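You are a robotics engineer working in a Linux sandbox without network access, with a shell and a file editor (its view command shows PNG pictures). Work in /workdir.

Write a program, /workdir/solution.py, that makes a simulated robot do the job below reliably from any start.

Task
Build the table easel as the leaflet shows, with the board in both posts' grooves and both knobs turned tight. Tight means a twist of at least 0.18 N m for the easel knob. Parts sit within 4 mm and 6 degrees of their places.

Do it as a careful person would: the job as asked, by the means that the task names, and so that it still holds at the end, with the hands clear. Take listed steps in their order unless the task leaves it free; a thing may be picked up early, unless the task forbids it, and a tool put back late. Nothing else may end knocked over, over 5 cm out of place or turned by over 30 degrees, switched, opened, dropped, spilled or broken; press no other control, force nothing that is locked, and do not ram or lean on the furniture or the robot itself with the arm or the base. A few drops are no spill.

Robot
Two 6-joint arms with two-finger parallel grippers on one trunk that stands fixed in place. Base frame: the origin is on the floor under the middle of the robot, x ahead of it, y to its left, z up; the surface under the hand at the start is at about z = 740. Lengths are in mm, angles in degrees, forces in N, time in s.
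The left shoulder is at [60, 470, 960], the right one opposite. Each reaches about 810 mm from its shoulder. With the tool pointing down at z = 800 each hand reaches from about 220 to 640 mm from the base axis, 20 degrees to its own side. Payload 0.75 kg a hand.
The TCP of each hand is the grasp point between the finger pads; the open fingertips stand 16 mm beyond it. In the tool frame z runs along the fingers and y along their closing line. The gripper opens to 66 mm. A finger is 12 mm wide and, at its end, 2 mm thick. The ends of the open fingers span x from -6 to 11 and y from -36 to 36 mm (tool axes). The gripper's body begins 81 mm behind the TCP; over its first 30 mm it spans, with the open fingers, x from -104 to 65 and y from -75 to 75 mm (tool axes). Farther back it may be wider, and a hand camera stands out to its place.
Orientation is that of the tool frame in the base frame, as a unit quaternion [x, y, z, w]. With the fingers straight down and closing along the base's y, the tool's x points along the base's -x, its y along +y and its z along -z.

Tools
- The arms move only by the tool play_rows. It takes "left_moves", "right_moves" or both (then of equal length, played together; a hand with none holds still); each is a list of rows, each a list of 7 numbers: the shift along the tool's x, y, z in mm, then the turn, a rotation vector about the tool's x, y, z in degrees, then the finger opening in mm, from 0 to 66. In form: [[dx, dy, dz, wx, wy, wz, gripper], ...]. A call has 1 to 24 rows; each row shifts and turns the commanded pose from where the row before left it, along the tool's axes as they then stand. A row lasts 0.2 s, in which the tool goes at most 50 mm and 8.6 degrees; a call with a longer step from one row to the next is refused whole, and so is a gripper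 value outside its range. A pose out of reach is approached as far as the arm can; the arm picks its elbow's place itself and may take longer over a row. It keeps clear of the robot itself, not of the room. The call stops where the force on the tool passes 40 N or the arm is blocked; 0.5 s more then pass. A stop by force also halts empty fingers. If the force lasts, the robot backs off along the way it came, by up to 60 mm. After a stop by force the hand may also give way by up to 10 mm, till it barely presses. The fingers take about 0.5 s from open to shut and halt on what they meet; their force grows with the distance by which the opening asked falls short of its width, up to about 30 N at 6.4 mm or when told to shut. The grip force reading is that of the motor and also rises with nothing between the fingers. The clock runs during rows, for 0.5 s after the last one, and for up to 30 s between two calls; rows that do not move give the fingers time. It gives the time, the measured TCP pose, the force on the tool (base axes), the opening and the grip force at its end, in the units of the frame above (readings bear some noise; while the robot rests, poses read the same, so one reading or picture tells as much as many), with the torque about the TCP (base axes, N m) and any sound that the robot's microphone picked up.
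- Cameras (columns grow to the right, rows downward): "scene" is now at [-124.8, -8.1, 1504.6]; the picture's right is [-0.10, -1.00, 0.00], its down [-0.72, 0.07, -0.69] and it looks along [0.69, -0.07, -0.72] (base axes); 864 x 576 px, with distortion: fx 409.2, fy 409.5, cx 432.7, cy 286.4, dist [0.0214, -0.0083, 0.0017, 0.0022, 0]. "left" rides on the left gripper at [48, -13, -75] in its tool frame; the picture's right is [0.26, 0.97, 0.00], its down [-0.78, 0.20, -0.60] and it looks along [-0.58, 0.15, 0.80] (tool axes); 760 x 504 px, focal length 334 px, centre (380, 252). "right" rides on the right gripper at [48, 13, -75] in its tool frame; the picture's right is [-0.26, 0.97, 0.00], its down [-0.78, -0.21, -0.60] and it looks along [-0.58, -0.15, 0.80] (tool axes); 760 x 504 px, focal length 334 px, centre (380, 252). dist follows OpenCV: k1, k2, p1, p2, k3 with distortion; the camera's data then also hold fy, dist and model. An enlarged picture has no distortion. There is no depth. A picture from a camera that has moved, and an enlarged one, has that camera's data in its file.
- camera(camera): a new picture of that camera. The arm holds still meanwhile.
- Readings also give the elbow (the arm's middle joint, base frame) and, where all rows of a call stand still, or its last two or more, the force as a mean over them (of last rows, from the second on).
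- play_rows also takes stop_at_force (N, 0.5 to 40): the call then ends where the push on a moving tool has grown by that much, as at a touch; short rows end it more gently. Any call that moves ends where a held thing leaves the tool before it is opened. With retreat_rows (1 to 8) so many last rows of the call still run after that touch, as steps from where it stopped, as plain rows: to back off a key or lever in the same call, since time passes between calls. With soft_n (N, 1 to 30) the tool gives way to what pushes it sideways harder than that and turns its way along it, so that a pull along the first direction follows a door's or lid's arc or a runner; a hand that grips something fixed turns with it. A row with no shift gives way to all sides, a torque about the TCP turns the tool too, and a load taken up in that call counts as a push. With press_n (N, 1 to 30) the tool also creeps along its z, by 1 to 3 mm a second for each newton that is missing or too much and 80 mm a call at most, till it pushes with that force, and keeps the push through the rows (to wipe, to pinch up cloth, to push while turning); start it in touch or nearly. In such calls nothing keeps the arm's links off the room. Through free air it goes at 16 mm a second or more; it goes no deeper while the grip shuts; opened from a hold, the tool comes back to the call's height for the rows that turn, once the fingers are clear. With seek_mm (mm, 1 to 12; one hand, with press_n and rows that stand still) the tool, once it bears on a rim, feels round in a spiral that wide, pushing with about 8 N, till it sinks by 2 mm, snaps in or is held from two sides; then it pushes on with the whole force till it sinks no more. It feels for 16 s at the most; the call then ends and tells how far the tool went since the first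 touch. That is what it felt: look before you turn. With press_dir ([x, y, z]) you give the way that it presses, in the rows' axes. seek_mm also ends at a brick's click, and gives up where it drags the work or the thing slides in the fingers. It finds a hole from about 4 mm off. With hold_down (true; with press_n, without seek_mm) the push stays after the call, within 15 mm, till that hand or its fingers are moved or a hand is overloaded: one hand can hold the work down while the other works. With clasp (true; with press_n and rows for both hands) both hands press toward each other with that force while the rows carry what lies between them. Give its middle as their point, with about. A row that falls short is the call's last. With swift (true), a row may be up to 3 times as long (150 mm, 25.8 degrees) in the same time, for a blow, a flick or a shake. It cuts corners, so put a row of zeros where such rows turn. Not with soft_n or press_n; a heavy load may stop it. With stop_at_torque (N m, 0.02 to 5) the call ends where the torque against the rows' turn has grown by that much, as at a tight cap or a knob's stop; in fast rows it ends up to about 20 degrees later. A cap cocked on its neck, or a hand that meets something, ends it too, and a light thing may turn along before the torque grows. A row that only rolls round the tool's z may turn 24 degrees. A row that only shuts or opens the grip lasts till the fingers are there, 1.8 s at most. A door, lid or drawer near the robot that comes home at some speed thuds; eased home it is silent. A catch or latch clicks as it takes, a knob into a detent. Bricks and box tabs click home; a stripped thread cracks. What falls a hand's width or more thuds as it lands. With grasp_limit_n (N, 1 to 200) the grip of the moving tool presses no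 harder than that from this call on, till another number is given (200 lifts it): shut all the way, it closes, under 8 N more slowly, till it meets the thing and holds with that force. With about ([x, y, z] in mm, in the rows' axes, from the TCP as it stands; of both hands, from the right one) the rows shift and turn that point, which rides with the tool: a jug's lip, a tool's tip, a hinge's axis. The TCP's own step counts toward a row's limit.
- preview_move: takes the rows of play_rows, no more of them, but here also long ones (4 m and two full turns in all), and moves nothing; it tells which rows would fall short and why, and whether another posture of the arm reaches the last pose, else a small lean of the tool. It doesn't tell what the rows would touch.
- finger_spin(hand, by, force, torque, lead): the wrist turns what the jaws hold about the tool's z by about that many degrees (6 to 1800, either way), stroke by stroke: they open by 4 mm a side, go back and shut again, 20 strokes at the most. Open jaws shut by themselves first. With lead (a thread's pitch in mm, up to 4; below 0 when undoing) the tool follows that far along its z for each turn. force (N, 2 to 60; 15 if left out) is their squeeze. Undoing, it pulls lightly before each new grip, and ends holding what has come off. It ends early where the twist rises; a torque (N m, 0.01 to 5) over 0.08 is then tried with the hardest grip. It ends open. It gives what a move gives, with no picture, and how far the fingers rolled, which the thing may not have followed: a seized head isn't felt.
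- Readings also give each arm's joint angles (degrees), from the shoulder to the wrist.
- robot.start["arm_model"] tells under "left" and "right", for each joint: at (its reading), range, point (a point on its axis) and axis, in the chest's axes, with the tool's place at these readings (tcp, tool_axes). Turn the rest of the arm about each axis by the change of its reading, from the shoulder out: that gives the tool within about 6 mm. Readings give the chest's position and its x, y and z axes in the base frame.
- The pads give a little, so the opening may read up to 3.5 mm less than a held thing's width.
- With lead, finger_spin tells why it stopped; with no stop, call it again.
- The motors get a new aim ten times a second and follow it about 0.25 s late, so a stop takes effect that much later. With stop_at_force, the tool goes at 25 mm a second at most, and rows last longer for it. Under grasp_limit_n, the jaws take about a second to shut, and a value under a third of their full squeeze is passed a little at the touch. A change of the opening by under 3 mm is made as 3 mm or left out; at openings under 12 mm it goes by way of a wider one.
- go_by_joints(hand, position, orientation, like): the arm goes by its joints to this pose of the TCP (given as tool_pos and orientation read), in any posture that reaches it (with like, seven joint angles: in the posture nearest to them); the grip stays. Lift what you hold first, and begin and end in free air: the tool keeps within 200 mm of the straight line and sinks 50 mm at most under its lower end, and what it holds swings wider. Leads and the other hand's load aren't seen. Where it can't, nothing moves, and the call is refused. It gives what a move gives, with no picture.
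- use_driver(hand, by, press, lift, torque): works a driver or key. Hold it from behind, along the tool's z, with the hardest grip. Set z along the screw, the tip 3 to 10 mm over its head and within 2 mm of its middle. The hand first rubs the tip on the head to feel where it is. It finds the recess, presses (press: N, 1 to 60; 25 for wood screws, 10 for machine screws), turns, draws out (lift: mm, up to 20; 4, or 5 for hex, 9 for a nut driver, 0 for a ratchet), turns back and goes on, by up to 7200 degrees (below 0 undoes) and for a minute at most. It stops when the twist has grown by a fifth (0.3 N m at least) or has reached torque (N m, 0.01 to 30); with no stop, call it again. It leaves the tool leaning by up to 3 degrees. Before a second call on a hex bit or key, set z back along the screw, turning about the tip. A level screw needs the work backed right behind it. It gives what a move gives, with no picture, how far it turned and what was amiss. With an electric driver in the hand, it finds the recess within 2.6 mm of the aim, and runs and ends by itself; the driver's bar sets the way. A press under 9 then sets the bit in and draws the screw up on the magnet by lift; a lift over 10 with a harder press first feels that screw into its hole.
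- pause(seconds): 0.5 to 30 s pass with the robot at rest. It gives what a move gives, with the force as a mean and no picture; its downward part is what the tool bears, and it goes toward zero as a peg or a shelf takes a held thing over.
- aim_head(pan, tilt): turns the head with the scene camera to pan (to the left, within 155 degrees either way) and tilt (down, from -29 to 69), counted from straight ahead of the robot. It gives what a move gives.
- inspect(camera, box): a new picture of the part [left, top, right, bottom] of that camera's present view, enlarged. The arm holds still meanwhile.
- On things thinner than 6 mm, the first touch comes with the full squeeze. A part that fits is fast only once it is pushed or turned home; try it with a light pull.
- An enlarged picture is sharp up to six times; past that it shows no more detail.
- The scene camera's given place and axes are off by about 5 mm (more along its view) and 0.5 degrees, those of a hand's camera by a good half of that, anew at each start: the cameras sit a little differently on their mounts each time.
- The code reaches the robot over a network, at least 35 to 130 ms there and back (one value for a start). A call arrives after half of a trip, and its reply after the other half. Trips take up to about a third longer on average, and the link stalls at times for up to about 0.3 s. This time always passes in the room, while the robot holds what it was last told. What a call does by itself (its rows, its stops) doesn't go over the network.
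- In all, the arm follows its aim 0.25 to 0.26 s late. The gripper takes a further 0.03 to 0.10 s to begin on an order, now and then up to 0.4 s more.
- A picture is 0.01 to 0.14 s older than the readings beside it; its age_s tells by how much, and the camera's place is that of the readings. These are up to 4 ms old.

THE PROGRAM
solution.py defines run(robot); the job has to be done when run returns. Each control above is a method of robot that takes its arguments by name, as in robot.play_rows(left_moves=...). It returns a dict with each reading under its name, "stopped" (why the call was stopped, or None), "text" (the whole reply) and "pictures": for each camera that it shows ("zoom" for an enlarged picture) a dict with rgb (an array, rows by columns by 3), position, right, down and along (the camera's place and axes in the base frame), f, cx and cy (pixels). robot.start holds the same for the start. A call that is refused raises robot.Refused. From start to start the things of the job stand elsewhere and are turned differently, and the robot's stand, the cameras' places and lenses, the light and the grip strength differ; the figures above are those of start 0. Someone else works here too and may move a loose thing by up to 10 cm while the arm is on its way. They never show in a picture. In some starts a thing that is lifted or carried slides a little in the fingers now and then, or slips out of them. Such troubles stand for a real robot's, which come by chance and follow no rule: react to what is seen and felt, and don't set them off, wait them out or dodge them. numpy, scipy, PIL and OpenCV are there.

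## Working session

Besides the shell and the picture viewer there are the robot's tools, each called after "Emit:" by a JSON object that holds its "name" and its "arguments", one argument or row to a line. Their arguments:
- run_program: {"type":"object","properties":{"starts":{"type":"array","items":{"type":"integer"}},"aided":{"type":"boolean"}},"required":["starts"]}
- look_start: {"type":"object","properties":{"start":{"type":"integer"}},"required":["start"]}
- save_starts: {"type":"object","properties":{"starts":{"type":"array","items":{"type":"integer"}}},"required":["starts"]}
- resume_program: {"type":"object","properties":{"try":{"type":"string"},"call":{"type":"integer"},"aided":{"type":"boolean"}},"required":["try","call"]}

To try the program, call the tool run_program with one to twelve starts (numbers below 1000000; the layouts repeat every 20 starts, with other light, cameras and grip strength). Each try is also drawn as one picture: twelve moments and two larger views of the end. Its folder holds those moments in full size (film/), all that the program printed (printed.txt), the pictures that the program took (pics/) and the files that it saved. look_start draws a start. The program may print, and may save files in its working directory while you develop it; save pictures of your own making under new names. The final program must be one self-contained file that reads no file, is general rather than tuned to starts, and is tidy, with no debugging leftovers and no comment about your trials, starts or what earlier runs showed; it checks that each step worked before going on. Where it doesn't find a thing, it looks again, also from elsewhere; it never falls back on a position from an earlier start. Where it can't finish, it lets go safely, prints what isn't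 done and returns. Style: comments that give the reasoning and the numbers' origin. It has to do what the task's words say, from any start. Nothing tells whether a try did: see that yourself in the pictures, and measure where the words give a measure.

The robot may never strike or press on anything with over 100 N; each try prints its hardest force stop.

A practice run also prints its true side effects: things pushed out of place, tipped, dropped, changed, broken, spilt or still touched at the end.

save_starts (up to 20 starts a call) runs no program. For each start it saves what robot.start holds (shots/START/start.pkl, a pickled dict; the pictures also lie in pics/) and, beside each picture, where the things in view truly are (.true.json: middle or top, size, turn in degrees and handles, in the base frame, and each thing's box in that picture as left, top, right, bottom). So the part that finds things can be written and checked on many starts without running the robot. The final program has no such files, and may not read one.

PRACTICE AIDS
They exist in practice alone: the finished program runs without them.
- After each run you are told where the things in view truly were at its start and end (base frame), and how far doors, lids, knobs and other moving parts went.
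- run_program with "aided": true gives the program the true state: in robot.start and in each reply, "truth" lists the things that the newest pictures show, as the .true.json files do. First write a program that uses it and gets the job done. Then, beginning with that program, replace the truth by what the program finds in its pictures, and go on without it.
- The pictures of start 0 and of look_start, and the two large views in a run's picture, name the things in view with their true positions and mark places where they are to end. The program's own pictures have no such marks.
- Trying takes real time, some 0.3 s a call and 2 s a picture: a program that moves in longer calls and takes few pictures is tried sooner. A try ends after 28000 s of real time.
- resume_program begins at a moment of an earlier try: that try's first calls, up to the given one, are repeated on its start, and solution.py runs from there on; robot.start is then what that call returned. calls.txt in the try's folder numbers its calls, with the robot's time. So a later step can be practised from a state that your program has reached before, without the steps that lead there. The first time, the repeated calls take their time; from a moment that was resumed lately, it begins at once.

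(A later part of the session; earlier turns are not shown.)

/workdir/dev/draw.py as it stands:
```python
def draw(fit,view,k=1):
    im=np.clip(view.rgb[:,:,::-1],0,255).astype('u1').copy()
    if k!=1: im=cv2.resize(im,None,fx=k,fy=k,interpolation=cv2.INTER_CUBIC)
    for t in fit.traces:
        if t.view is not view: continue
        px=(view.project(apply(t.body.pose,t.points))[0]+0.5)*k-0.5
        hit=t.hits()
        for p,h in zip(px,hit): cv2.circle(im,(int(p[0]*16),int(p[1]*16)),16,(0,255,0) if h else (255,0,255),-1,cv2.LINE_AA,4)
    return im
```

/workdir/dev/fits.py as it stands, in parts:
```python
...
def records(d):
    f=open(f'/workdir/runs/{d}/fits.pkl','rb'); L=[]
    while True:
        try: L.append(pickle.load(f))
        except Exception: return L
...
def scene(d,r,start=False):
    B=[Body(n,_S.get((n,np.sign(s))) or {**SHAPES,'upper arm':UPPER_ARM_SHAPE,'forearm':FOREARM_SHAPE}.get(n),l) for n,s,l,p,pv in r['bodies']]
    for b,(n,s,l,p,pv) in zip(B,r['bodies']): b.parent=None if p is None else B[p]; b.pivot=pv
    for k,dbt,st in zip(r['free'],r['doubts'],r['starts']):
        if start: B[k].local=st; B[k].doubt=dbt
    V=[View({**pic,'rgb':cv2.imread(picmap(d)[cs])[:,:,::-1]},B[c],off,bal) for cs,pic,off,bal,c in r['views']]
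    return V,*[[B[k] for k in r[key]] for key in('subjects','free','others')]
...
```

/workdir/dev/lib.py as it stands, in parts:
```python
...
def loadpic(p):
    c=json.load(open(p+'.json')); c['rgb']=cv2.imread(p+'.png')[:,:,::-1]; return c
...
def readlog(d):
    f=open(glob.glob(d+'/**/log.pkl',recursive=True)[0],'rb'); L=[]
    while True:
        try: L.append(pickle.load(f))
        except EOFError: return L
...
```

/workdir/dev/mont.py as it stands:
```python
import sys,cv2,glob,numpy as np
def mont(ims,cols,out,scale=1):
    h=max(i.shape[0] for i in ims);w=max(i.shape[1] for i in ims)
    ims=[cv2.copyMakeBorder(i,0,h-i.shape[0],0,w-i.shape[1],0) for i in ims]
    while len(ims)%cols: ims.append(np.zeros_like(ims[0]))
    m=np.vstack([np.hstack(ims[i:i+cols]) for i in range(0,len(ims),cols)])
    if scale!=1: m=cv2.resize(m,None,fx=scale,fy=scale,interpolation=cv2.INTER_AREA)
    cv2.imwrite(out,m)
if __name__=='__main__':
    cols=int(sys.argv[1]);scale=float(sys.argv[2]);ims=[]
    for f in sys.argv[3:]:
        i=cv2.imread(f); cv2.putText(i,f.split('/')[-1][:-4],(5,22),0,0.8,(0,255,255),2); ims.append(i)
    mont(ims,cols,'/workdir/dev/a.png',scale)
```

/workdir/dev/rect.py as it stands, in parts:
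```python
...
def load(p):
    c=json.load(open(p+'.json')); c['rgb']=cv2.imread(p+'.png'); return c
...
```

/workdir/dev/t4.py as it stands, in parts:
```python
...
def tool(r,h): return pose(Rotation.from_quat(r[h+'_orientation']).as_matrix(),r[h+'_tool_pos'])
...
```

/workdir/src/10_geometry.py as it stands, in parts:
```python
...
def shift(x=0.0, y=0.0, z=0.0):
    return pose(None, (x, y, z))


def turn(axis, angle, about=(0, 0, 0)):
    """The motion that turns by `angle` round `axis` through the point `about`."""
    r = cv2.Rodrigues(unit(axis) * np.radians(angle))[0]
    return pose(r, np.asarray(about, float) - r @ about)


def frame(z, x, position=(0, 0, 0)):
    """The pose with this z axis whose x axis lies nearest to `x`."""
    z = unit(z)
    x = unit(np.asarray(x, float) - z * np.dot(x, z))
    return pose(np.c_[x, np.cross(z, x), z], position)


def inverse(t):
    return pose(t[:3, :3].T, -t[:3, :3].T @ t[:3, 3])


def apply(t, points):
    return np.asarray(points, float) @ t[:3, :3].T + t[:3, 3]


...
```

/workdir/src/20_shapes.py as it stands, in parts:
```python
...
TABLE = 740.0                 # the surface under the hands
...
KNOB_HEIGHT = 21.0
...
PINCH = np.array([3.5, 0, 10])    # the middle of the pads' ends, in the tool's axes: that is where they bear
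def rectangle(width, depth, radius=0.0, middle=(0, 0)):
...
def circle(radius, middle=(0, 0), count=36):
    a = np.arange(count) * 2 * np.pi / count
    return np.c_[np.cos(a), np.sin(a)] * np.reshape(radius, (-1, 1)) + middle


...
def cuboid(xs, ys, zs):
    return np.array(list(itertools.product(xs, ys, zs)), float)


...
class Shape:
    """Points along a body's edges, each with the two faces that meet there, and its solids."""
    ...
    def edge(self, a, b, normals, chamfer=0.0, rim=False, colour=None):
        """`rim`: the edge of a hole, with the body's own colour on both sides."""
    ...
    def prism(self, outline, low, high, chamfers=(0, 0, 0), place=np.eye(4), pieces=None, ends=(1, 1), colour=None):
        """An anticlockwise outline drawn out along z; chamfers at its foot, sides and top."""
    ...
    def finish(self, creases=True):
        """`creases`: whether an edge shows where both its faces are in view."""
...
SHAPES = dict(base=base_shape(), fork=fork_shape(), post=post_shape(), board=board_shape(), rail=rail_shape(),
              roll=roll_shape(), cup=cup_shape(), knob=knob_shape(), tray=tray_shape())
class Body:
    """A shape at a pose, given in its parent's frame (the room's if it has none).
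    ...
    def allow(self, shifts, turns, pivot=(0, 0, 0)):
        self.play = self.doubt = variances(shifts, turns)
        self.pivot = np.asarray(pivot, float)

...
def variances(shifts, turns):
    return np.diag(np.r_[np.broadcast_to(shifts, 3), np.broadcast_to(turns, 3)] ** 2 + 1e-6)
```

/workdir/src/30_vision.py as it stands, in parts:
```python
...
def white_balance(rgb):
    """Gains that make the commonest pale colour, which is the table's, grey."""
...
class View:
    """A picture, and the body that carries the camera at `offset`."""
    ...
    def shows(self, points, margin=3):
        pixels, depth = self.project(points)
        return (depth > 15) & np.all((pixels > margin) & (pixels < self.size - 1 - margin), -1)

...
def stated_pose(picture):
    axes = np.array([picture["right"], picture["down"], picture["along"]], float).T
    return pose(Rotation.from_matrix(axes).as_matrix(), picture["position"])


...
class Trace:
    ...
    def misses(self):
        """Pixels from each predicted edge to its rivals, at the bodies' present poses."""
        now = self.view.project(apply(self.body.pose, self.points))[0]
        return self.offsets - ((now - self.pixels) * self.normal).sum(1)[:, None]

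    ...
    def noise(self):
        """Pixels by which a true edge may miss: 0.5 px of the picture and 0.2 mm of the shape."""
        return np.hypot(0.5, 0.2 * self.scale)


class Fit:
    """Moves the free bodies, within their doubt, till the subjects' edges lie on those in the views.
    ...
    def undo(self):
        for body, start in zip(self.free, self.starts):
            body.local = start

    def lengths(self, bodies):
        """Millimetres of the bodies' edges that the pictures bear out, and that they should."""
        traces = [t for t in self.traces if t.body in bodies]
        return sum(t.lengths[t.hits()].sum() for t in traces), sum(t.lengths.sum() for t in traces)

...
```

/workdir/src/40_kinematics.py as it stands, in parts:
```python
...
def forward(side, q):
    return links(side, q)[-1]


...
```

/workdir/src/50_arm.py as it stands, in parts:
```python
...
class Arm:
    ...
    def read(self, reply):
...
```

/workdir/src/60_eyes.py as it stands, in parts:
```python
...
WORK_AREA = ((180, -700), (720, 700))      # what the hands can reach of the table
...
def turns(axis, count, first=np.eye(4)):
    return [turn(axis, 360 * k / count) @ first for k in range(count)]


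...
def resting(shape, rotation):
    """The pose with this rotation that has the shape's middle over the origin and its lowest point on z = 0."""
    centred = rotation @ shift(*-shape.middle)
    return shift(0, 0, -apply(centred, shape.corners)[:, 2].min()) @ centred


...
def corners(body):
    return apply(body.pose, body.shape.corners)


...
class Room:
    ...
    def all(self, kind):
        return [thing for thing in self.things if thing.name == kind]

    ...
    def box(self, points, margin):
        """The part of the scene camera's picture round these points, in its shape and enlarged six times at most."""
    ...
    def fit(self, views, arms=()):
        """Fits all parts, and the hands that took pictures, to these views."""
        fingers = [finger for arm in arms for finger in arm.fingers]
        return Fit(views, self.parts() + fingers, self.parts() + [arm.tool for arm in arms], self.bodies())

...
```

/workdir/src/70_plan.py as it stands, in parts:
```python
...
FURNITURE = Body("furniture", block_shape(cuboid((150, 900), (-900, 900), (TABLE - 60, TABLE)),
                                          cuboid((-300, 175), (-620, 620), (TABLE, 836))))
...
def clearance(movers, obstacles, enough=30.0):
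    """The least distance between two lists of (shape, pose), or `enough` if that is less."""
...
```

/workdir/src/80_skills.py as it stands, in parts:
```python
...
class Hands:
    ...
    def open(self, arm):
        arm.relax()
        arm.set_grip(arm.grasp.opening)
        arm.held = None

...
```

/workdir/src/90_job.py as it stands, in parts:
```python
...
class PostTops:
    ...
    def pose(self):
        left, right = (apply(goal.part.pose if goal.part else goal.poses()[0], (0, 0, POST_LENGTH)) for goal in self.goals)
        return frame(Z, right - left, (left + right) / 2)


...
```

```bash
cd /workdir && cat > dev/tr.py <<'E'
"""tr.py RUN [kinds]: changes of truth in an aided run"""
exec(open('/workdir/dev/lib.py').read())
L=readlog('runs/'+sys.argv[1]); kinds=sys.argv[2].split(','); hi=int(sys.argv[3]) if len(sys.argv)>3 else 9999; seen=[]
for i,(n,k,r) in enumerate(L[:hi]):
    if 'truth' in r and r.get('pictures'):
        T=r['truth']; T=T['things'] if isinstance(T,dict) else T
        for t in T:
            k=t['name'].split()[-1]; v=np.r_[t['centre'],t['yaw'],t.get('tilt',0)]
            if k in kinds and not any(a==k and np.abs(b-v).max()<3 for a,b in seen): seen.append((k,v)); print(i,round(r.get('time_s',0)),k,v.astype(int))
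E
python3 dev/tr.py 019_start23 base,post 250; python3 dev/tr.py 019_start25 base; sed -n '/\[148\] PLAN/,/\[245\] PLAN/p' runs/019_start23/notes.txt | grep -v "nudge\|fit" | cut -c1-170; sed -n 225,243p runs/019_start23/calls.txt | cut -c1-150
```

```text
0 0 base [393  -9 755  80   0]
0 0 post [ 487 -226  755  -65   90]
0 0 post [ 482 -280  755  -65   90]
69 0 base [391  13 755  -4   0]
108 0 base [343   0 755 -89   0]
124 0 post [ 487 -226  755  -83   90]
124 0 post [ 481 -280  783   28   90]
131 0 post [342  99 879 -90   1]
134 0 post [319 121 870 -92  20]
139 0 post [341 101 859 -89   1]
145 0 post [341 100 849 -89   0]
159 0 post [ 488 -225  785 -140   90]
163 0 post [ 344 -108  881  -89   11]
170 0 post [ 295 -523 1056  173  102]
181 0 post [ 486 -226  755  -80   90]
192 0 post [ 487 -225  785 -144   90]
225 0 post [ 486 -225  784 -124   90]
229 0 post [ 344 -110  878  -89   11]
242 0 base [325  55 755 -78   0]
242 0 post [304 153 849 -79   0]
0 0 base [379 -62 755 -88   0]
44 0 base [467 -37 755 -73   0]
[148] PLAN right post -> socket 6.1 right [  0.   0. 148.] [  28.   46.   68.   -3.   66. -149.] [ 30.  29. 124. 112.  78.  23.]
[156] at grasp [-0.21  0.32  0.3   0.03  0.09 -0.04]
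[157] closed 21.1 22
[160] lifted 21.1 [ 1.11 -0.21  0.73  0.64 -0.13 -0.18]
[164]    seen [ -2.47 -26.62  34.51] [-10.56   0.89   0.67]
[164] TROUBLE right post the right hand can't bring the post there as it holds it
[170] CHECKPOINT
[170] TROUBLE right post the right hand can't bring the post there as it holds it
[181] CHECKPOINT
[181] PLAN right post -> socket 6.2 right [  0.   0. 148.] [  28.   46.   69.   -3.   66. -149.] [ 30.  28. 125. 113.  78.  22.]
[189] at grasp [-0.27  0.27 -0.02 -0.14  0.15  0.1 ]
[190] closed 21.1 22
[193] lifted 21.1 [ 0.17 -0.17  0.47  0.75 -0.24 -0.16]
[197]    seen [ -4.47 -28.31  33.22] [-10.95   1.13   0.37]
[197] TROUBLE right post the right hand can't bring the post there as it holds it
[203] CHECKPOINT
[203] TROUBLE right post the right hand can't bring the post there as it holds it
[214] CHECKPOINT
[214] PLAN right post -> socket 6.5 right [  0.   0. 148.] [  28.   45.   69.   -3.   66. -149.] [ 30.  28. 125. 113.  77.  22.]
[222] at grasp [-0.36 -0.63 -0.56 -0.13  0.2  -0.06]
[223] closed 21.1 22
[226] lifted 21.1 [ 0.69 -0.22 -0.05  0.51 -0.15  0.15]
[230]    refind post 0.9 [  0.52  -0.25   0.26   1.66 -10.67  -0.45]
[230]    seen [ -1.69 -29.32  31.84] [-11.25   0.58   1.3 ]
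[230] TROUBLE right post the right hand can't bring the post there as it holds it
[243]    refind base 0.14 [-4.51 18.82 -9.83 -1.2  -1.4   9.74]
[243]    lost base [344.71   2.51 755.51]
[244]    cand base [  0.78 329.64  58.   100.  ] [760.77   0.8 ]
[244]    found base [326.73  57.4  755.  ] [-0.  0.  1.]
[245] CHECKPOINT
[245] PLAN rail -> rail 7.4 right [ 0.   -0.03  2.71] [ 24.  22. 118. -26.  25.  47.] [ 60.  40.  46.  11.  79. -45.]
225 360.8 s camera
226 360.8 s inspect
227 363.9 s go_by_joints
228 368.8 s go_by_joints
229 368.9 s camera
230 368.9 s inspect
231 373.0 s go_by_joints
232 373.7 s go_by_joints
233 374.9 s play_rows
234 377.7 s play_rows
235 383.2 s go_by_joints
236 384.1 s go_by_joints
237 387.3 s play_rows
238 388.6 s play_rows
239 390.0 s play_rows
240 393.3 s play_rows
241 396.0 s go_by_joints
242 396.1 s inspect
243 396.3 s inspect
```

```bash
cd /workdir && python3 - <<'E'
exec(open('dev/lib.py').read())
L=readlog('runs/019_start23')
for i in range(229,242):
    n,k,r=L[i]
    if 'right_tool_pos' in r: print(i,n,r['right_tool_pos'],np.array(r['right_joint angles'])[[0,1,3,4,5,6]],r['right_wrist_force'],r['right_grip_width'],r['left_tool_pos'],r.get('sound'))
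E
ls runs/019_start23/film; python3 - <<'E'
import sys; sys.path.insert(0,'/workdir/dev')
from mont import mont
import cv2
mont([cv2.imread('/workdir/runs/019_start23/pics/%s.png'%p) for p in ('229_right','230_zoom','242_zoom','243_zoom')],2,'/workdir/dev/a.png',0.7)
E
```

```text
231 go_by_joints [330.9, -106.7, 915.8] [ 30.1  29.3 125.3 113.6  77.5  22. ] [4.9, 1.8, -3.0] 21.1 [240.5, 525.4, 1050.2] None
232 go_by_joints [330.5, -106.9, 916.0] [ 30.1  29.3 125.3 113.5  77.5  22. ] [-1.2, 0.1, -2.1] 21.1 [240.5, 525.4, 1050.2] None
233 play_rows [330.6, -106.9, 916.0] [ 30.1  29.3 125.3 113.5  77.5  22. ] [-1.9, -0.1, -1.4] 21.1 [240.5, 525.4, 1050.2] None
234 play_rows [330.3, -106.8, 946.0] [ 30.1  23.8 125.8 112.5  75.6  26.6] [-1.2, -0.3, -1.0] 21.1 [240.5, 525.4, 1050.2] None
235 go_by_joints [520.0, -230.8, 853.5] [  32.    34.5   80.4  -13.8   58.3 -138.6] [-9.5, -5.5, -0.4] 21.1 [240.5, 525.4, 1050.3] None
236 go_by_joints [526.5, -228.6, 794.5] [  31.3   41.3   80.1  -13.4   51.9 -138.7] [-9.6, -5.4, 1.7] 21.1 [240.5, 525.4, 1050.3] None
237 play_rows [526.2, -228.6, 765.2] [  31.3   44.3   80.9  -14.    47.8 -137.5] [-3.1, -2.0, -1.2] 21.1 [240.5, 525.4, 1050.3] None
238 play_rows [526.3, -228.5, 765.3] [  31.3   44.3   80.9  -14.    47.8 -137.5] [-0.6, 0.1, -1.7] 21.1 [240.5, 525.4, 1050.3] None
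239 play_rows [526.3, -228.4, 765.4] [  31.3   44.3   80.9  -14.    47.8 -137.5] [-0.1, -0.1, -0.8] 35.9 [240.5, 525.4, 1050.3] None
240 play_rows [519.3, -226.2, 804.8] [  32.    39.1   82.1  -13.5   51.8 -137.8] [2.1, 1.7, -1.4] 35.9 [240.5, 525.4, 1050.3] None
241 go_by_joints [250.9, -525.5, 1052.1] [-13.4 -31.  120.3  -2.8  90.1 -16.4] [5.5, 0.0, 3.6] 35.9 [240.5, 525.4, 1050.3] None
00_0s.png
01_47s.png
02_96s.png
03_175s.png
04_277s.png
05_433s.png
06_632s.png
07_783s.png
08_965s.png
09_1253s.png
10_1541s.png
11_1858s.png[ WARN:0@0.008] global loadsave.cpp:275 findDecoder imread_('/workdir/runs/019_start23/pics/229_right.png'): can't open/read file: check file path/integrity
[ WARN:0@0.008] global loadsave.cpp:275 findDecoder imread_('/workdir/runs/019_start23/pics/230_zoom.png'): can't open/read file: check file path/integrity
[ WARN:0@0.008] global loadsave.cpp:275 findDecoder imread_('/workdir/runs/019_start23/pics/242_zoom.png'): can't open/read file: check file path/integrity
[ WARN:0@0.008] global loadsave.cpp:275 findDecoder imread_('/workdir/runs/019_start23/pics/243_zoom.png'): can't open/read file: check file path/integrity
Traceback (most recent call last):
  File "<stdin>", line 4, in <module>
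  File "/workdir/dev/mont.py", line 3, in mont
    h=max(i.shape[0] for i in ims);w=max(i.shape[1] for i in ims)
  File "/workdir/dev/mont.py", line 3, in <genexpr>
    h=max(i.shape[0] for i in ims);w=max(i.shape[1] for i in ims)
          ^^^^^^^
AttributeError: 'NoneType' object has no attribute 'shape'
```

```bash
cd /workdir && python3 - <<'E'
import re,glob
for d in sorted(glob.glob('runs/01[5-9]*')):
    L=open(d+'/notes.txt').read().split('\n'); 
    for i,l in enumerate(L):
        if 'PLAN' in l and 'post ->' in l and int(l[1:l.index(']')])<400:
            c=next((x for x in L[i:i+14] if 'lifted' in x),''); s=next((x for x in L[i:i+22] if ' seen' in x),'')
            if s: print(d[5:],re.sub(r'\s+',' ',l.split('PLAN')[1]).replace('. ',' '),'|',c.split()[2],re.findall(r'\[.*?\]',s)[-1], int(s[1:s.index(']')])-int(c[1:c.index(']')])-2)
E
```

```text
016_start0  left post -> left post 4.8 right [ 0 0 160.] [ 18 36 87 3 55 -156.] [ 46 34 108 -47 -65 -147.] | 21.0 [-0.44  0.11  0.32] 5
016_start7  left post -> left post 3.7 right [ 0 0 130.] [ 26 38 83 3 67 -155.] [ 54 35 105 -52 -50 -150.] | 21.1 [ 1.98 -0.05  0.62] 3
016_start8  left post -> left post 4.0 right [ 0 0 160.] [ 28 46 68 -0 65 -147.] [ 55 43 88 -47 -53 -145.] | 21.0 [ 0.09 -0.26  0.14] 5
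016_start8  right post -> socket 7.1 right [ 0 0 100.] [36 44 72 -0 63 41.] [ 34 36 124 -58 -80 19.] | 21.0 [ 0.21 -0.11 -0.04] 4
017_start0  left post -> left post 4.7 right [ 0 0 160.] [ 18 36 87 3 55 -156.] [ 46 34 108 -46 -65 -147.] | 21.0 [-0.38  0.02  0.15] 5
017_start0  right post -> socket 7.7 right [ 0 0 100.] [12 33 94 5 62 16.] [ 19 26 134 -71 -76 24.] | 21.0 [-0.47  0.1  -0.26] 5
017_start2  left post -> left post 3.8 right [ 0 0 130.] [ 23 46 69 6 76 -155.] [ 47 38 96 -58 -49 -139.] | 21.2 [2.36 0.05 0.74] 5
017_start2  right post -> socket 6.8 right [ 0 0 100.] [20 31 96 2 55 23.] [ 23 36 125 -66 -81 20.] | 21.2 [ 0.1   0.03 -0.3 ] 5
017_start27  left post -> left post 4.2 right [ 0 0 130.] [ 26 38 83 3 67 -155.] [ 54 34 106 -52 -50 -150.] | 21.1 [-0.04 -0.01  0.83] 3
017_start27  right post -> socket 6.6 right [ 0 0 145.] [ 21 30 97 -2 52 -158.] [ 29 24 137 117 81 15.] | 21.2 [-6.05  0.71  1.04] 2
017_start9  left post -> left post 6.8 right [ 0 0 130.] [ 23 56 50 -0 85 -157.] [ 50 47 80 -71 -46 -129.] | 21.1 [1.48 1.02 1.13] 4
017_start9  right post -> socket 8.2 right [ 0 0 100.] [31 48 64 -5 69 32.] [ 28 40 112 -72 -77 28.] | 21.1 [ 0.57 -0.28  0.39] 5
018_start23  left post -> left post 4.7 right [ 0 0 148.] [ 23 41 78 -3 62 -154.] [ 52 43 92 -52 -56 -149.] | 21.1 [-0.36  0.01  0.96] 5
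018_start23  right post -> socket 6.4 right [ 0 0 148.] [ 28 46 68 -3 66 -149.] [ 30 28 125 113 78 22.] | 21.1 [0.18 0.16 1.4 ] 4
018_start23  right post -> right post 1.3 right [ 0 0 124.] [ 54 24 73 -3 84 -40.] [ 53 25 83 -3 72 140.] | 21.1 [ 0.92  0.22 -0.37] 1
018_start29  left post -> left post 8.0 right [ 0 0 160.] [ 24 54 53 -5 75 -156.] [ 50 47 81 -61 -53 -137.] | 21.0 [ 0.03 -0.16 -0.31] 5
018_start29  right post -> socket 8.6 right [ 0 0 100.] [31 48 64 -5 70 32.] [ 29 40 113 -71 -77 27.] | 21.0 [ 0.18 -0.14 -0.08] 5
018_start29  right post -> right post 1.4 right [ 0 0 124.] [ 51 32 60 -5 90 -40.] [ 50 32 71 -4 79 139.] | 21.0 [-1.74  0.72  3.7 ] 1
018_start34  left post -> left post 5.0 right [ 0 0 148.] [ 25 40 79 2 61 -153.] [ 50 41 96 -45 -58 -147.] | 21.1 [-0.07  0.02 -0.64] 5
018_start34  right post -> socket 6.9 right [ 0 0 100.] [ 18 44 74 8 81 -162.] [ 28 23 128 -71 -58 -147.] | 21.1 [-0.26 -0.06  1.84] 5
018_start34  right post -> right post 1.3 right [ 0 0 124.] [ 51 19 80 2 81 144.] [ 51 22 86 2 71 -35.] | 21.1 [ 0.16 -0.76  0.58] 1
019_start23  left post -> left post 4.0 right [ 0 0 160.] [ 22 43 75 -3 63 -155.] [ 52 42 92 -53 -55 -148.] | 21.1 [-0.48 -0.15  0.76] 5
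019_start23  right post -> socket 6.1 right [ 0 0 148.] [ 28 46 68 -3 66 -149.] [ 30 29 124 112 78 23.] | 21.1 [-10.56   0.89   0.67] 2
019_start23  right post -> socket 6.2 right [ 0 0 148.] [ 28 46 69 -3 66 -149.] [ 30 28 125 113 78 22.] | 21.1 [-10.95   1.13   0.37] 2
019_start23  right post -> socket 6.5 right [ 0 0 148.] [ 28 45 69 -3 66 -149.] [ 30 28 125 113 77 22.] | 21.1 [-11.25   0.58   1.3 ] 2
019_start29  left post -> left post 7.4 right [ 0 0 160.] [ 24 54 53 -5 75 -156.] [ 50 47 80 -61 -52 -136.] | 21.0 [-0.68  0.08  0.36] 5
019_start29  right post -> socket 8.2 right [ 0 0 100.] [31 48 64 -5 70 32.] [ 29 40 113 -71 -77 27.] | 21.0 [ 0.46  0.16 -0.18] 4
019_start29  right post -> right post 1.4 right [ 0 0 124.] [ 51 32 60 -5 90 -40.] [ 50 32 71 -5 78 140.] | 21.0 [-0.1   0.31 -0.35] 1
019_start34  left post -> left post 4.1 right [ 0 0 160.] [ 24 42 75 2 63 -153.] [ 50 39 96 -46 -57 -146.] | 21.1 [-0.37  0.08 -0.61] 3
019_start34  right post -> socket 7.0 right [ 0 0 100.] [ 18 44 74 8 81 -162.] [ 29 23 127 -71 -58 -147.] | 21.1 [-0.24  0.12  0.19] 5
019_start34  right post -> right post 1.2 right [ 0 0 124.] [ 51 19 80 2 81 144.] [ 51 22 86 2 71 -34.] | 21.1 [ 0.16 -0.53  0.51] 1
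```

```bash
cd /workdir && cat > dev/t22.py <<'E'
__name__='x'; exec(open('/workdir/dev/fits.py').read())
d,n=sys.argv[1],int(sys.argv[2])
L=readlog('runs/'+d); r=[r for r in records(d) if r['n']==n][-1]; V,sub,free,oth=scene(d,r)
P=[b for b in sub if b.parent and b.parent.name=='tool' and b.name!='finger'][0]; tool=P.parent
Q=lambda i:np.array(L[i][2]['right_joint angles'])[[0,1,3,4,5,6]]
off=inverse(forward(-1,Q(n-2)))@tool.pose
last=Q(n-2); i=n+1
while L[i][0]=='go_by_joints':
    q=Q(i); print(i,L[i][2]['time_s'],last,'->',q,L[i][2]['right_wrist_force'])
    for s in np.linspace(0,1,11):
        t=forward(-1,last+(q-last)*s)@off; p=t@P.local
        c=min((clearance([(P.shape,p)],[(b.shape,b.pose)],60),b.name) for b in oth+[FURNITURE] if b is not P and b.name not in('tool','finger'))
        print('   %.1f'%s,t[:3,3].round(),apply(p,(0,0,0)).round(),round(c[0]),c[1],'gravity lever',round(np.cross(apply(p,(0,0,92))-apply(t,PINCH),-Z)@t[:3,1]))
    last=q; i+=1
E
python3 dev/t22.py 019_start23 160; sed -n 158,164p runs/019_start23/calls.txt
```

```text
161 247.1 [  28.    46.2   69.4   -2.9   64.3 -148.5] -> [  28.1   28.2   80.2   -2.9   71.6 -148.5] [11.3, 6.6, -1.2]
   0.0 [ 531. -229.  795.] [ 388. -214.  784.] 17 tray gravity lever 55
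   0.1 [ 527. -230.  807.] [ 385. -215.  795.] 28 tray gravity lever 55
   0.2 [ 524. -232.  818.] [ 381. -217.  807.] 32 knob gravity lever 55
   0.3 [ 520. -234.  829.] [ 377. -219.  818.] 42 knob gravity lever 55
   0.4 [ 516. -236.  840.] [ 373. -221.  829.] 53 knob gravity lever 55
   0.5 [ 511. -238.  851.] [ 369. -223.  840.] 60 base gravity lever 55
   0.6 [ 507. -241.  861.] [ 364. -226.  850.] 60 base gravity lever 55
   0.7 [ 502. -243.  872.] [ 360. -228.  861.] 60 base gravity lever 55
   0.8 [ 497. -246.  882.] [ 355. -231.  871.] 60 base gravity lever 55
   0.9 [ 492. -249.  892.] [ 349. -233.  881.] 60 base gravity lever 55
   1.0 [ 486. -252.  902.] [ 344. -236.  891.] 60 base gravity lever 55
162 252.1 [  28.1   28.2   80.2   -2.9   71.6 -148.5] -> [ 30.1  29.1 125.3 113.8  77.6  22.2] [4.2, 1.4, -1.2]
   0.0 [ 486. -252.  902.] [ 344. -236.  891.] 60 base gravity lever 55
   0.1 [ 445. -228.  882.] [ 318. -163.  899.] 60 base gravity lever 54
   0.2 [ 407. -205.  871.] [ 318. -101.  916.] 60 base gravity lever 51
   0.3 [ 373. -182.  868.] [339. -56. 929.] 53 tray gravity lever 46
   0.4 [ 345. -161.  871.] [372. -32. 929.] 52 tray gravity lever 41
   0.5 [ 324. -142.  879.] [405. -28. 912.] 60 base gravity lever 34
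   0.6 [ 311. -126.  889.] [425. -39. 881.] 60 base gravity lever 27
   0.7 [ 306. -113.  899.] [426. -59. 842.] 39 base gravity lever 19
   0.8 [ 308. -105.  908.] [405. -80. 805.] 25 base gravity lever 12
   0.9 [ 317. -103.  915.] [367. -96. 780.] 5 base gravity lever 6
   1.0 [ 330. -106.  917.] [ 323. -103.  774.] 3 base gravity lever 2
158 243.8 s play_rows
159 243.8 s camera
160 243.9 s inspect
161 247.1 s go_by_joints
162 252.1 s go_by_joints
163 252.1 s camera
164 252.2 s inspect
```

```bash
cd /workdir && python3 - <<'E'
exec(open('dev/lib.py').read())
note=print
d='runs/018_start20/pics/'
head=Body('head'); p0=loadpic(d+'007_scene'); whole=View(p0,head,stated_pose(p0))
R=Room.__new__(Room); R.whole=whole; l,t,r,b=R.box(cuboid(*zip(*WORK_AREA),[TABLE]),0); bal=white_balance(p0['rgb'][t:b,l:r]); print(bal)
p=loadpic(d+'013_zoom'); v=View(p,head,stated_pose(p),bal); R.things=[]; R.arms=[]
ims=[]
for r in turns(Z,2):
    th=Body('base',SHAPES['base'],shift(422,-94,740)@turn(Z,88)@resting(SHAPES['base'],r)); th.allow((6,6,0),(0,0,5),th.shape.middle); fit=Fit([v],[th],[th],[]); print(fit.lengths([th]),th.pose[:3,3]); ims.append(draw(fit,v))
mont(ims,2,'dev/a.png',0.9)
E
```

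```text
[0.93 1.   1.07]
(np.float64(167.0721217372175), np.float64(172.5077037558084)) [419.7  -95.64 770.  ]
(np.float64(167.0721217371729), np.float64(172.50770375576514)) [419.7  -95.64 770.  ]
```

View /workdir/dev/a.png

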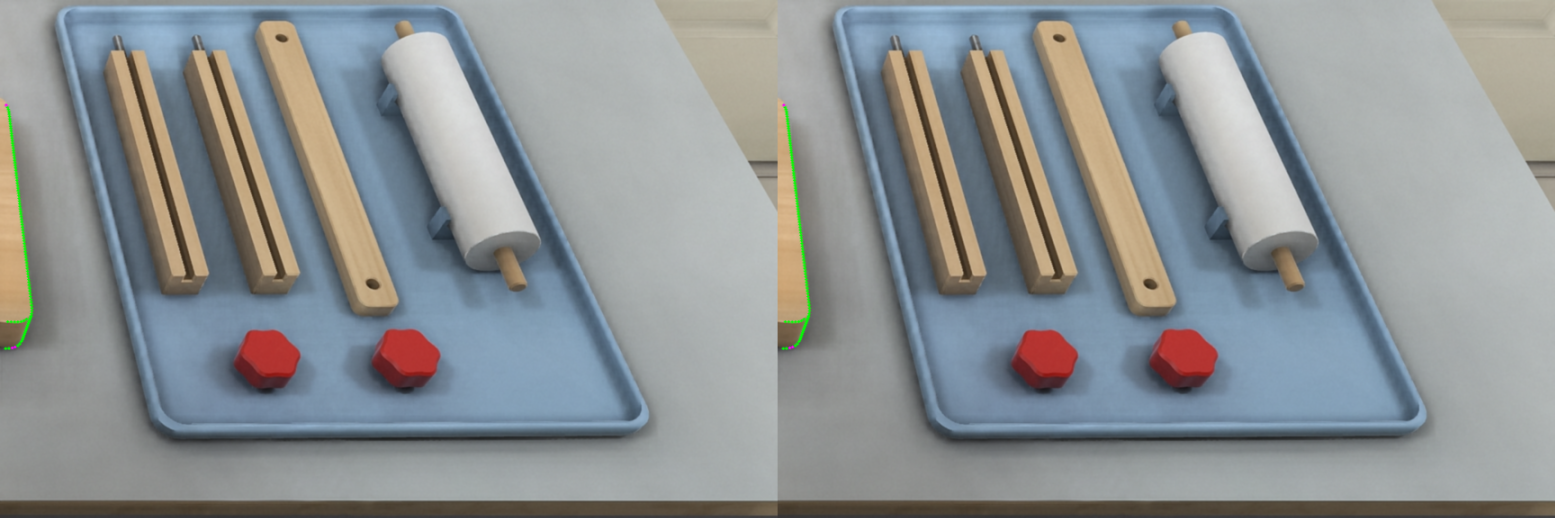

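```bash
cd /workdir && python3 - <<'E'
exec(open('dev/lib.py').read())
note=print
d='runs/018_start20/pics/'
head=Body('head'); p0=loadpic(d+'007_scene'); whole=View(p0,head,stated_pose(p0))
R=Room.__new__(Room); R.whole=whole; l,t,r,b=R.box(cuboid(*zip(*WORK_AREA),[TABLE]),0); bal=white_balance(p0['rgb'][t:b,l:r]); print(bal)
p=loadpic(d+'014_zoom'); v=View(p,head,stated_pose(p),bal); R.things=[]; R.arms=[]
ims=[]
for r in turns(Z,2):
    th=Body('base',SHAPES['base'],shift(422,-94,740)@turn(Z,88)@resting(SHAPES['base'],r)); th.allow((6,6,0),(0,0,5),th.shape.middle); fit=Fit([v],[th],[th],[]); print(fit.lengths([th]),th.pose[:3,3]); ims.append(draw(fit,v))
mont(ims,2,'dev/a.png',0.9)
E
```

```text
[0.93 1.   1.07]
(np.float64(584.4304945488905), np.float64(1563.7727410893153)) [421.51 -95.57 770.  ]
(np.float64(686.0029171987743), np.float64(1554.21170430926)) [421.43 -95.35 770.  ]
```

View /workdir/dev/a.png

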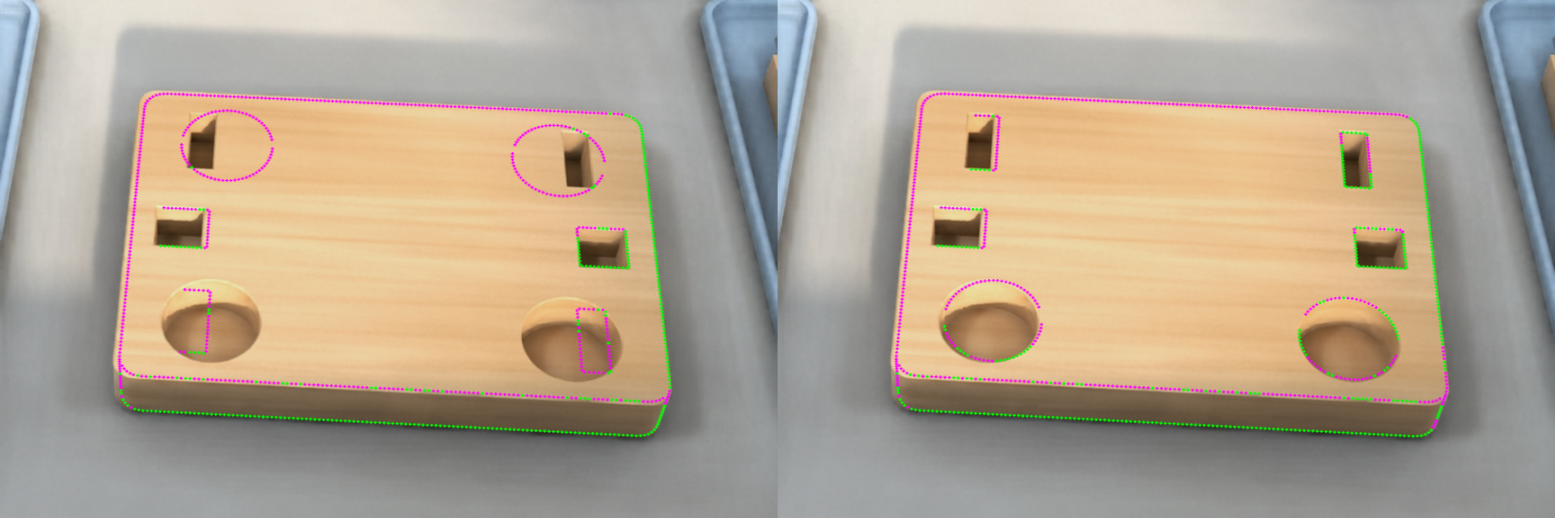

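```bash
cd /workdir && python3 - <<'E'
import json
for i in range(20):
    T=json.load(open(f'shots/{i}/pics/000_scene.true.json'))['things']
    print(i,*[(t['name'].split()[-1],[int(v) for v in t['centre'][:2]],int(t['yaw']),t['tilt']) for t in T if 'knob' in t['name']],{t['name'].split()[-1]+str(t['tilt']) for t in T if 'knob' not in t['name'] and t['tilt'] not in (0,)})
E
grep "cand knob" runs/019_start2[39]/notes.txt | head -8; python3 - <<'E'
import sys; sys.path.insert(0,'/workdir/dev')
from mont import mont
import cv2,json
ims=[]
for i in range(20):
    im=cv2.imread(f'/workdir/shots/{i}/pics/000_scene.png')
    for t in json.load(open(f'/workdir/shots/{i}/pics/000_scene.true.json'))['things']:
        if 'knob' in t['name']:
            l,tp,r,b=t['box']; cx,cy=(l+r)//2,(tp+b)//2
            c=cv2.resize(im[cy-15:cy+15,cx-15:cx+15],None,fx=4,fy=4,interpolation=cv2.INTER_CUBIC); cv2.putText(c,str(i),(2,14),0,0.5,(0,255,255),1); ims.append(c)
mont(ims,10,'/workdir/dev/a.png',1)
E
```

```text
0 ('knob', [309, -349], 91, 0) ('knob', [310, -429], 91, 0) {'post90'}
1 ('knob', [318, -240], 90, 0) ('knob', [303, -400], 38, 0) {'post90'}
2 ('knob', [318, -290], 90, 0) ('knob', [306, -447], 152, 0) {'post90'}
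3 ('knob', [331, -245], 84, 0) ('knob', [301, -400], -180, 0) {'post90'}
4 ('knob', [323, -298], -161, 0) ('knob', [324, -369], 89, 0) {'post90'}
5 ('knob', [318, -289], 89, 0) ('knob', [301, -456], -79, 0) {'post90'}
6 ('knob', [309, -188], 93, 0) ('knob', [314, -268], 93, 0) {'post90'}
7 ('knob', [279, -291], 88, 0) ('knob', [268, -424], -77, 0) {'post90'}
8 ('knob', [325, -189], 87, 0) ('knob', [316, -321], -36, 0) {'post90'}
9 ('knob', [368, -240], 90, 0) ('knob', [368, -424], -92, 0) {'post90'}
10 ('knob', [372, -246], 90, 0) ('knob', [371, -326], 90, 0) {'post90'}
11 ('knob', [318, -290], 90, 0) ('knob', [303, -452], 116, 0) {'post90'}
12 ('knob', [368, -190], 90, 0) ('knob', [353, -294], 52, 0) {'post90'}
13 ('knob', [312, -293], 87, 0) ('knob', [308, -373], 87, 0) {'post90'}
14 ('knob', [316, -290], 91, 0) ('knob', [317, -370], 91, 0) {'post90'}
15 ('knob', [318, -240], 90, 0) ('knob', [302, -373], 117, 0) {'post90'}
16 ('knob', [368, -240], 90, 0) ('knob', [368, -320], 90, 0) {'post90'}
17 ('knob', [326, -139], 89, 0) ('knob', [313, -268], -129, 0) {'post90'}
18 ('knob', [376, -239], 91, 0) ('knob', [367, -288], 176, 0) {'post90'}
19 ('knob', [323, -186], 89, 0) ('knob', [310, -324], -152, 0) {'post90'}
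runs/019_start23/notes.txt:[20]    cand knob [   0.87  298.79 -396.      0.  ] [123.18   0.91]
runs/019_start23/notes.txt:[21]    cand knob [   0.83  330.79 -242.      0.  ] [125.05   0.93]
runs/019_start23/notes.txt:[1116]    cand knob [  0.92 335.32  32.     0.  ] [86.94  0.83]
runs/019_start23/notes.txt:[1153]    cand knob [   0.83  291.48 -390.      0.  ] [140.78   0.89]
runs/019_start29/notes.txt:[20]    cand knob [   0.88  368.1  -432.      0.  ] [113.64   0.88]
runs/019_start29/notes.txt:[21]    cand knob [   0.88  370.1  -246.      0.  ] [132.49   0.94]
runs/019_start29/notes.txt:[563]    cand knob [  0.64 554.9   86.     0.  ] [-48.72   0.37]
runs/019_start29/notes.txt:[564]    cand knob [  0.66 552.9   84.   142.74] [-72.68   0.34]
```

View /workdir/dev/a.png

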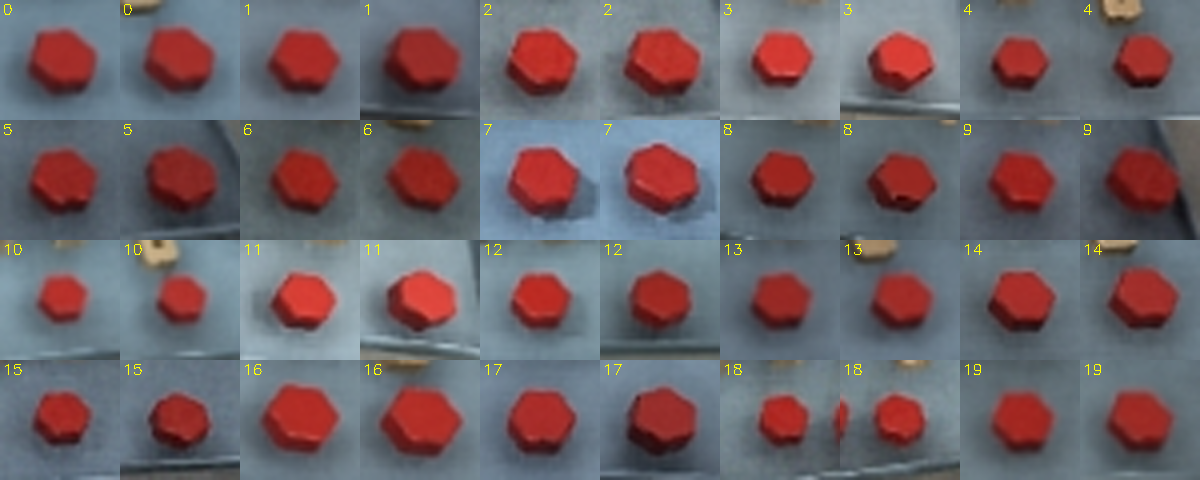

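```bash
cd /workdir && cat > dev/t23.py <<'E'
__name__='x'; exec(open('/workdir/dev/fits.py').read())
def ks(R,amp=1.0,low=6.8,ch=1.2,hub=10):
    s = Shape("red").prism(circle(R-amp + amp * np.cos(np.arange(48) * np.pi / 4), count=48), low, KNOB_HEIGHT, (0.3, 0, ch))
    return s.prism(circle(hub, count=24), 0, low, (0.5, 0, 0), ends=(1, 0)).finish(creases=False)
def ps(L,ch,stud):
    s = Shape("wood"); cheek = rectangle(6, 8.5, 0, (8, 6.75))
    s.prism(rectangle(22, 22), 0, L, (0.5, 0.35, ch), pieces=[rectangle(16, 22, 0, (-3, 0)), cheek, cheek * (1, -1)])
    for side in (-1, 1): s.edge(np.array([11, 2.5 * side, 1.5]), np.array([11, 2.5 * side, L]), [X, -side * Y], rim=True)
    s.prism(circle(2.9, count=16), L, stud, (0, 0, 1.0), ends=(0, 1), colour="any")
    return s.finish()
def err(V,K,oth):
    fit=Fit(V,[K],[K],oth); 
    m=np.concatenate([np.where(t.strengths>0.1,np.abs(t.misses()),9).min(1)/t.noise() for t in fit.traces]); fit.undo()
    return np.mean(np.minimum(m,3)**2)
S=[];P=[]
for d in ('019_start23','019_start29','019_start34','018_start23','018_start29','018_start34'):
    R=records(d); V,sub,free,oth=scene(d,R[0])
    for K in sub:
        v=max(V,key=lambda v:v.focal[0]*v.shows(corners(K)).all())
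        if K.name=='knob': K.doubt=variances((1,1,0),(0,0,5)); S.append(([v],K,oth))
        if K.name=='post': K.doubt=variances((1,1,0),(0,0,0.5)); P.append(([v],K,oth))
def ev(S,sh):
    for _,K,_ in S: K.shape=sh
    return round(np.mean([err(*s) for s in S]),3)
for R in (16.1,16.3,16.5,16.7,16.9): print('R',R,ev(S,ks(R)))
for low in (6,7,8): print('low',low,ev(S,ks(16.5,low=low)))
for hub in (9,10,11): print('hub',hub,ev(S,ks(16.5,hub=hub)))
for L in (178.5,179,179.5,180,180.5): print('L',L,[ev(P,ps(L,0.3,st)) for st in (201,201.5,202,202.5)])
E
time python3 dev/t23.py
```

```text
R 16.1 4.276
R 16.3 3.191
R 16.5 1.622
R 16.7 0.57
R 16.9 0.418
low 6 0.833
low 7 1.919
low 8 3.474
hub 9 1.544
hub 10 1.622
hub 11 1.691
L 178.5 [np.float64(0.887), np.float64(0.897), np.float64(0.928), np.float64(0.965)]
L 179 [np.float64(0.895), np.float64(0.89), np.float64(0.901), np.float64(0.935)]
L 179.5 [np.float64(0.911), np.float64(0.905), np.float64(0.909), np.float64(0.937)]
L 180 [np.float64(0.985), np.float64(0.969), np.float64(0.969), np.float64(0.984)]
L 180.5 [np.float64(1.06), np.float64(1.032), np.float64(1.023), np.float64(1.037)]
real	0m21.029s
user	0m17.743s
sys	0m0.478s
```

```bash
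cd /workdir && sed -i '/^for R in (16.1/,$d' dev/t23.py && cat >> dev/t23.py <<'E'
from scipy.optimize import minimize
def ev2(p):
    for _,K,_ in S: K.shape=ks(*p)
    return np.mean([err(*s) for s in S])
x0=np.array([16.8,1.0,6.8,1.2])
r=minimize(ev2,x0,method='Nelder-Mead',options=dict(maxfev=90,initial_simplex=[x0,*(x0+np.diag([0.2,0.15,0.5,0.4]))])); print(r.x,r.fun)
H=[]
for d,ns in (('019_start29',(279,295,310,325)),('019_start34',(393,409,426,441,459,621,638))):
    for rec in records(d):
        if rec['n'] in ns:
            V,sub,free,oth=scene(d,rec,False); hand=V[0].pose[:3,3]
            K=min([b for b in sub if b.name=='knob'],key=lambda b:np.linalg.norm(b.pose[:3,3]-hand))
            Pp=min([b for b in sub if b.name=='post'],key=lambda b:np.linalg.norm(b.pose[:3,3]-hand))
            K.pose=frame(Z,K.pose[:3,0],apply(K.pose,(0,0,17)))@shift(0,0,-17); K.pivot=np.array([0,0,17.]); K.doubt=variances(1.5,(0,0,5)); K.shape=ks(*r.x)
            e=err(V[:1],K,oth); Fit(V[:1],[K],[K],oth); print(rec['n'],round(e,2),(inverse(V[0].carrier.parent.pose)[:3,:3]@(K.pose[:3,3]-apply(Pp.pose,(0,0,191)))).round(2),K.pose[2,3].round(1))
E
time python3 dev/t23.py
```

```text
[16.76  0.99  6.92  0.71] 0.321539207093504
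279 0.28 [ 0.29  0.77 -5.43] 946.1
295 0.33 [ 0.67  0.79 -3.82] 944.5
310 0.19 [ 0.65  0.88 -2.48] 943.1
325 0.21 [ 0.58  0.79 -0.62] 941.4
393 0.41 [ 0.53  1.22 -5.5 ] 945.3
409 0.36 [ 0.62  1.55 -3.79] 943.5
426 0.2 [ 0.68  1.42 -2.2 ] 941.8
441 0.1 [ 1.12  1.25 -2.14] 941.7
459 0.29 [ 0.1   0.27 -1.56] 941.3
621 0.32 [-0.17 -0.2  -7.18] 947.0
638 0.39 [ 0.07 -0.03 -6.85] 946.5
real	0m31.502s
user	0m30.912s
sys	0m0.290s
```

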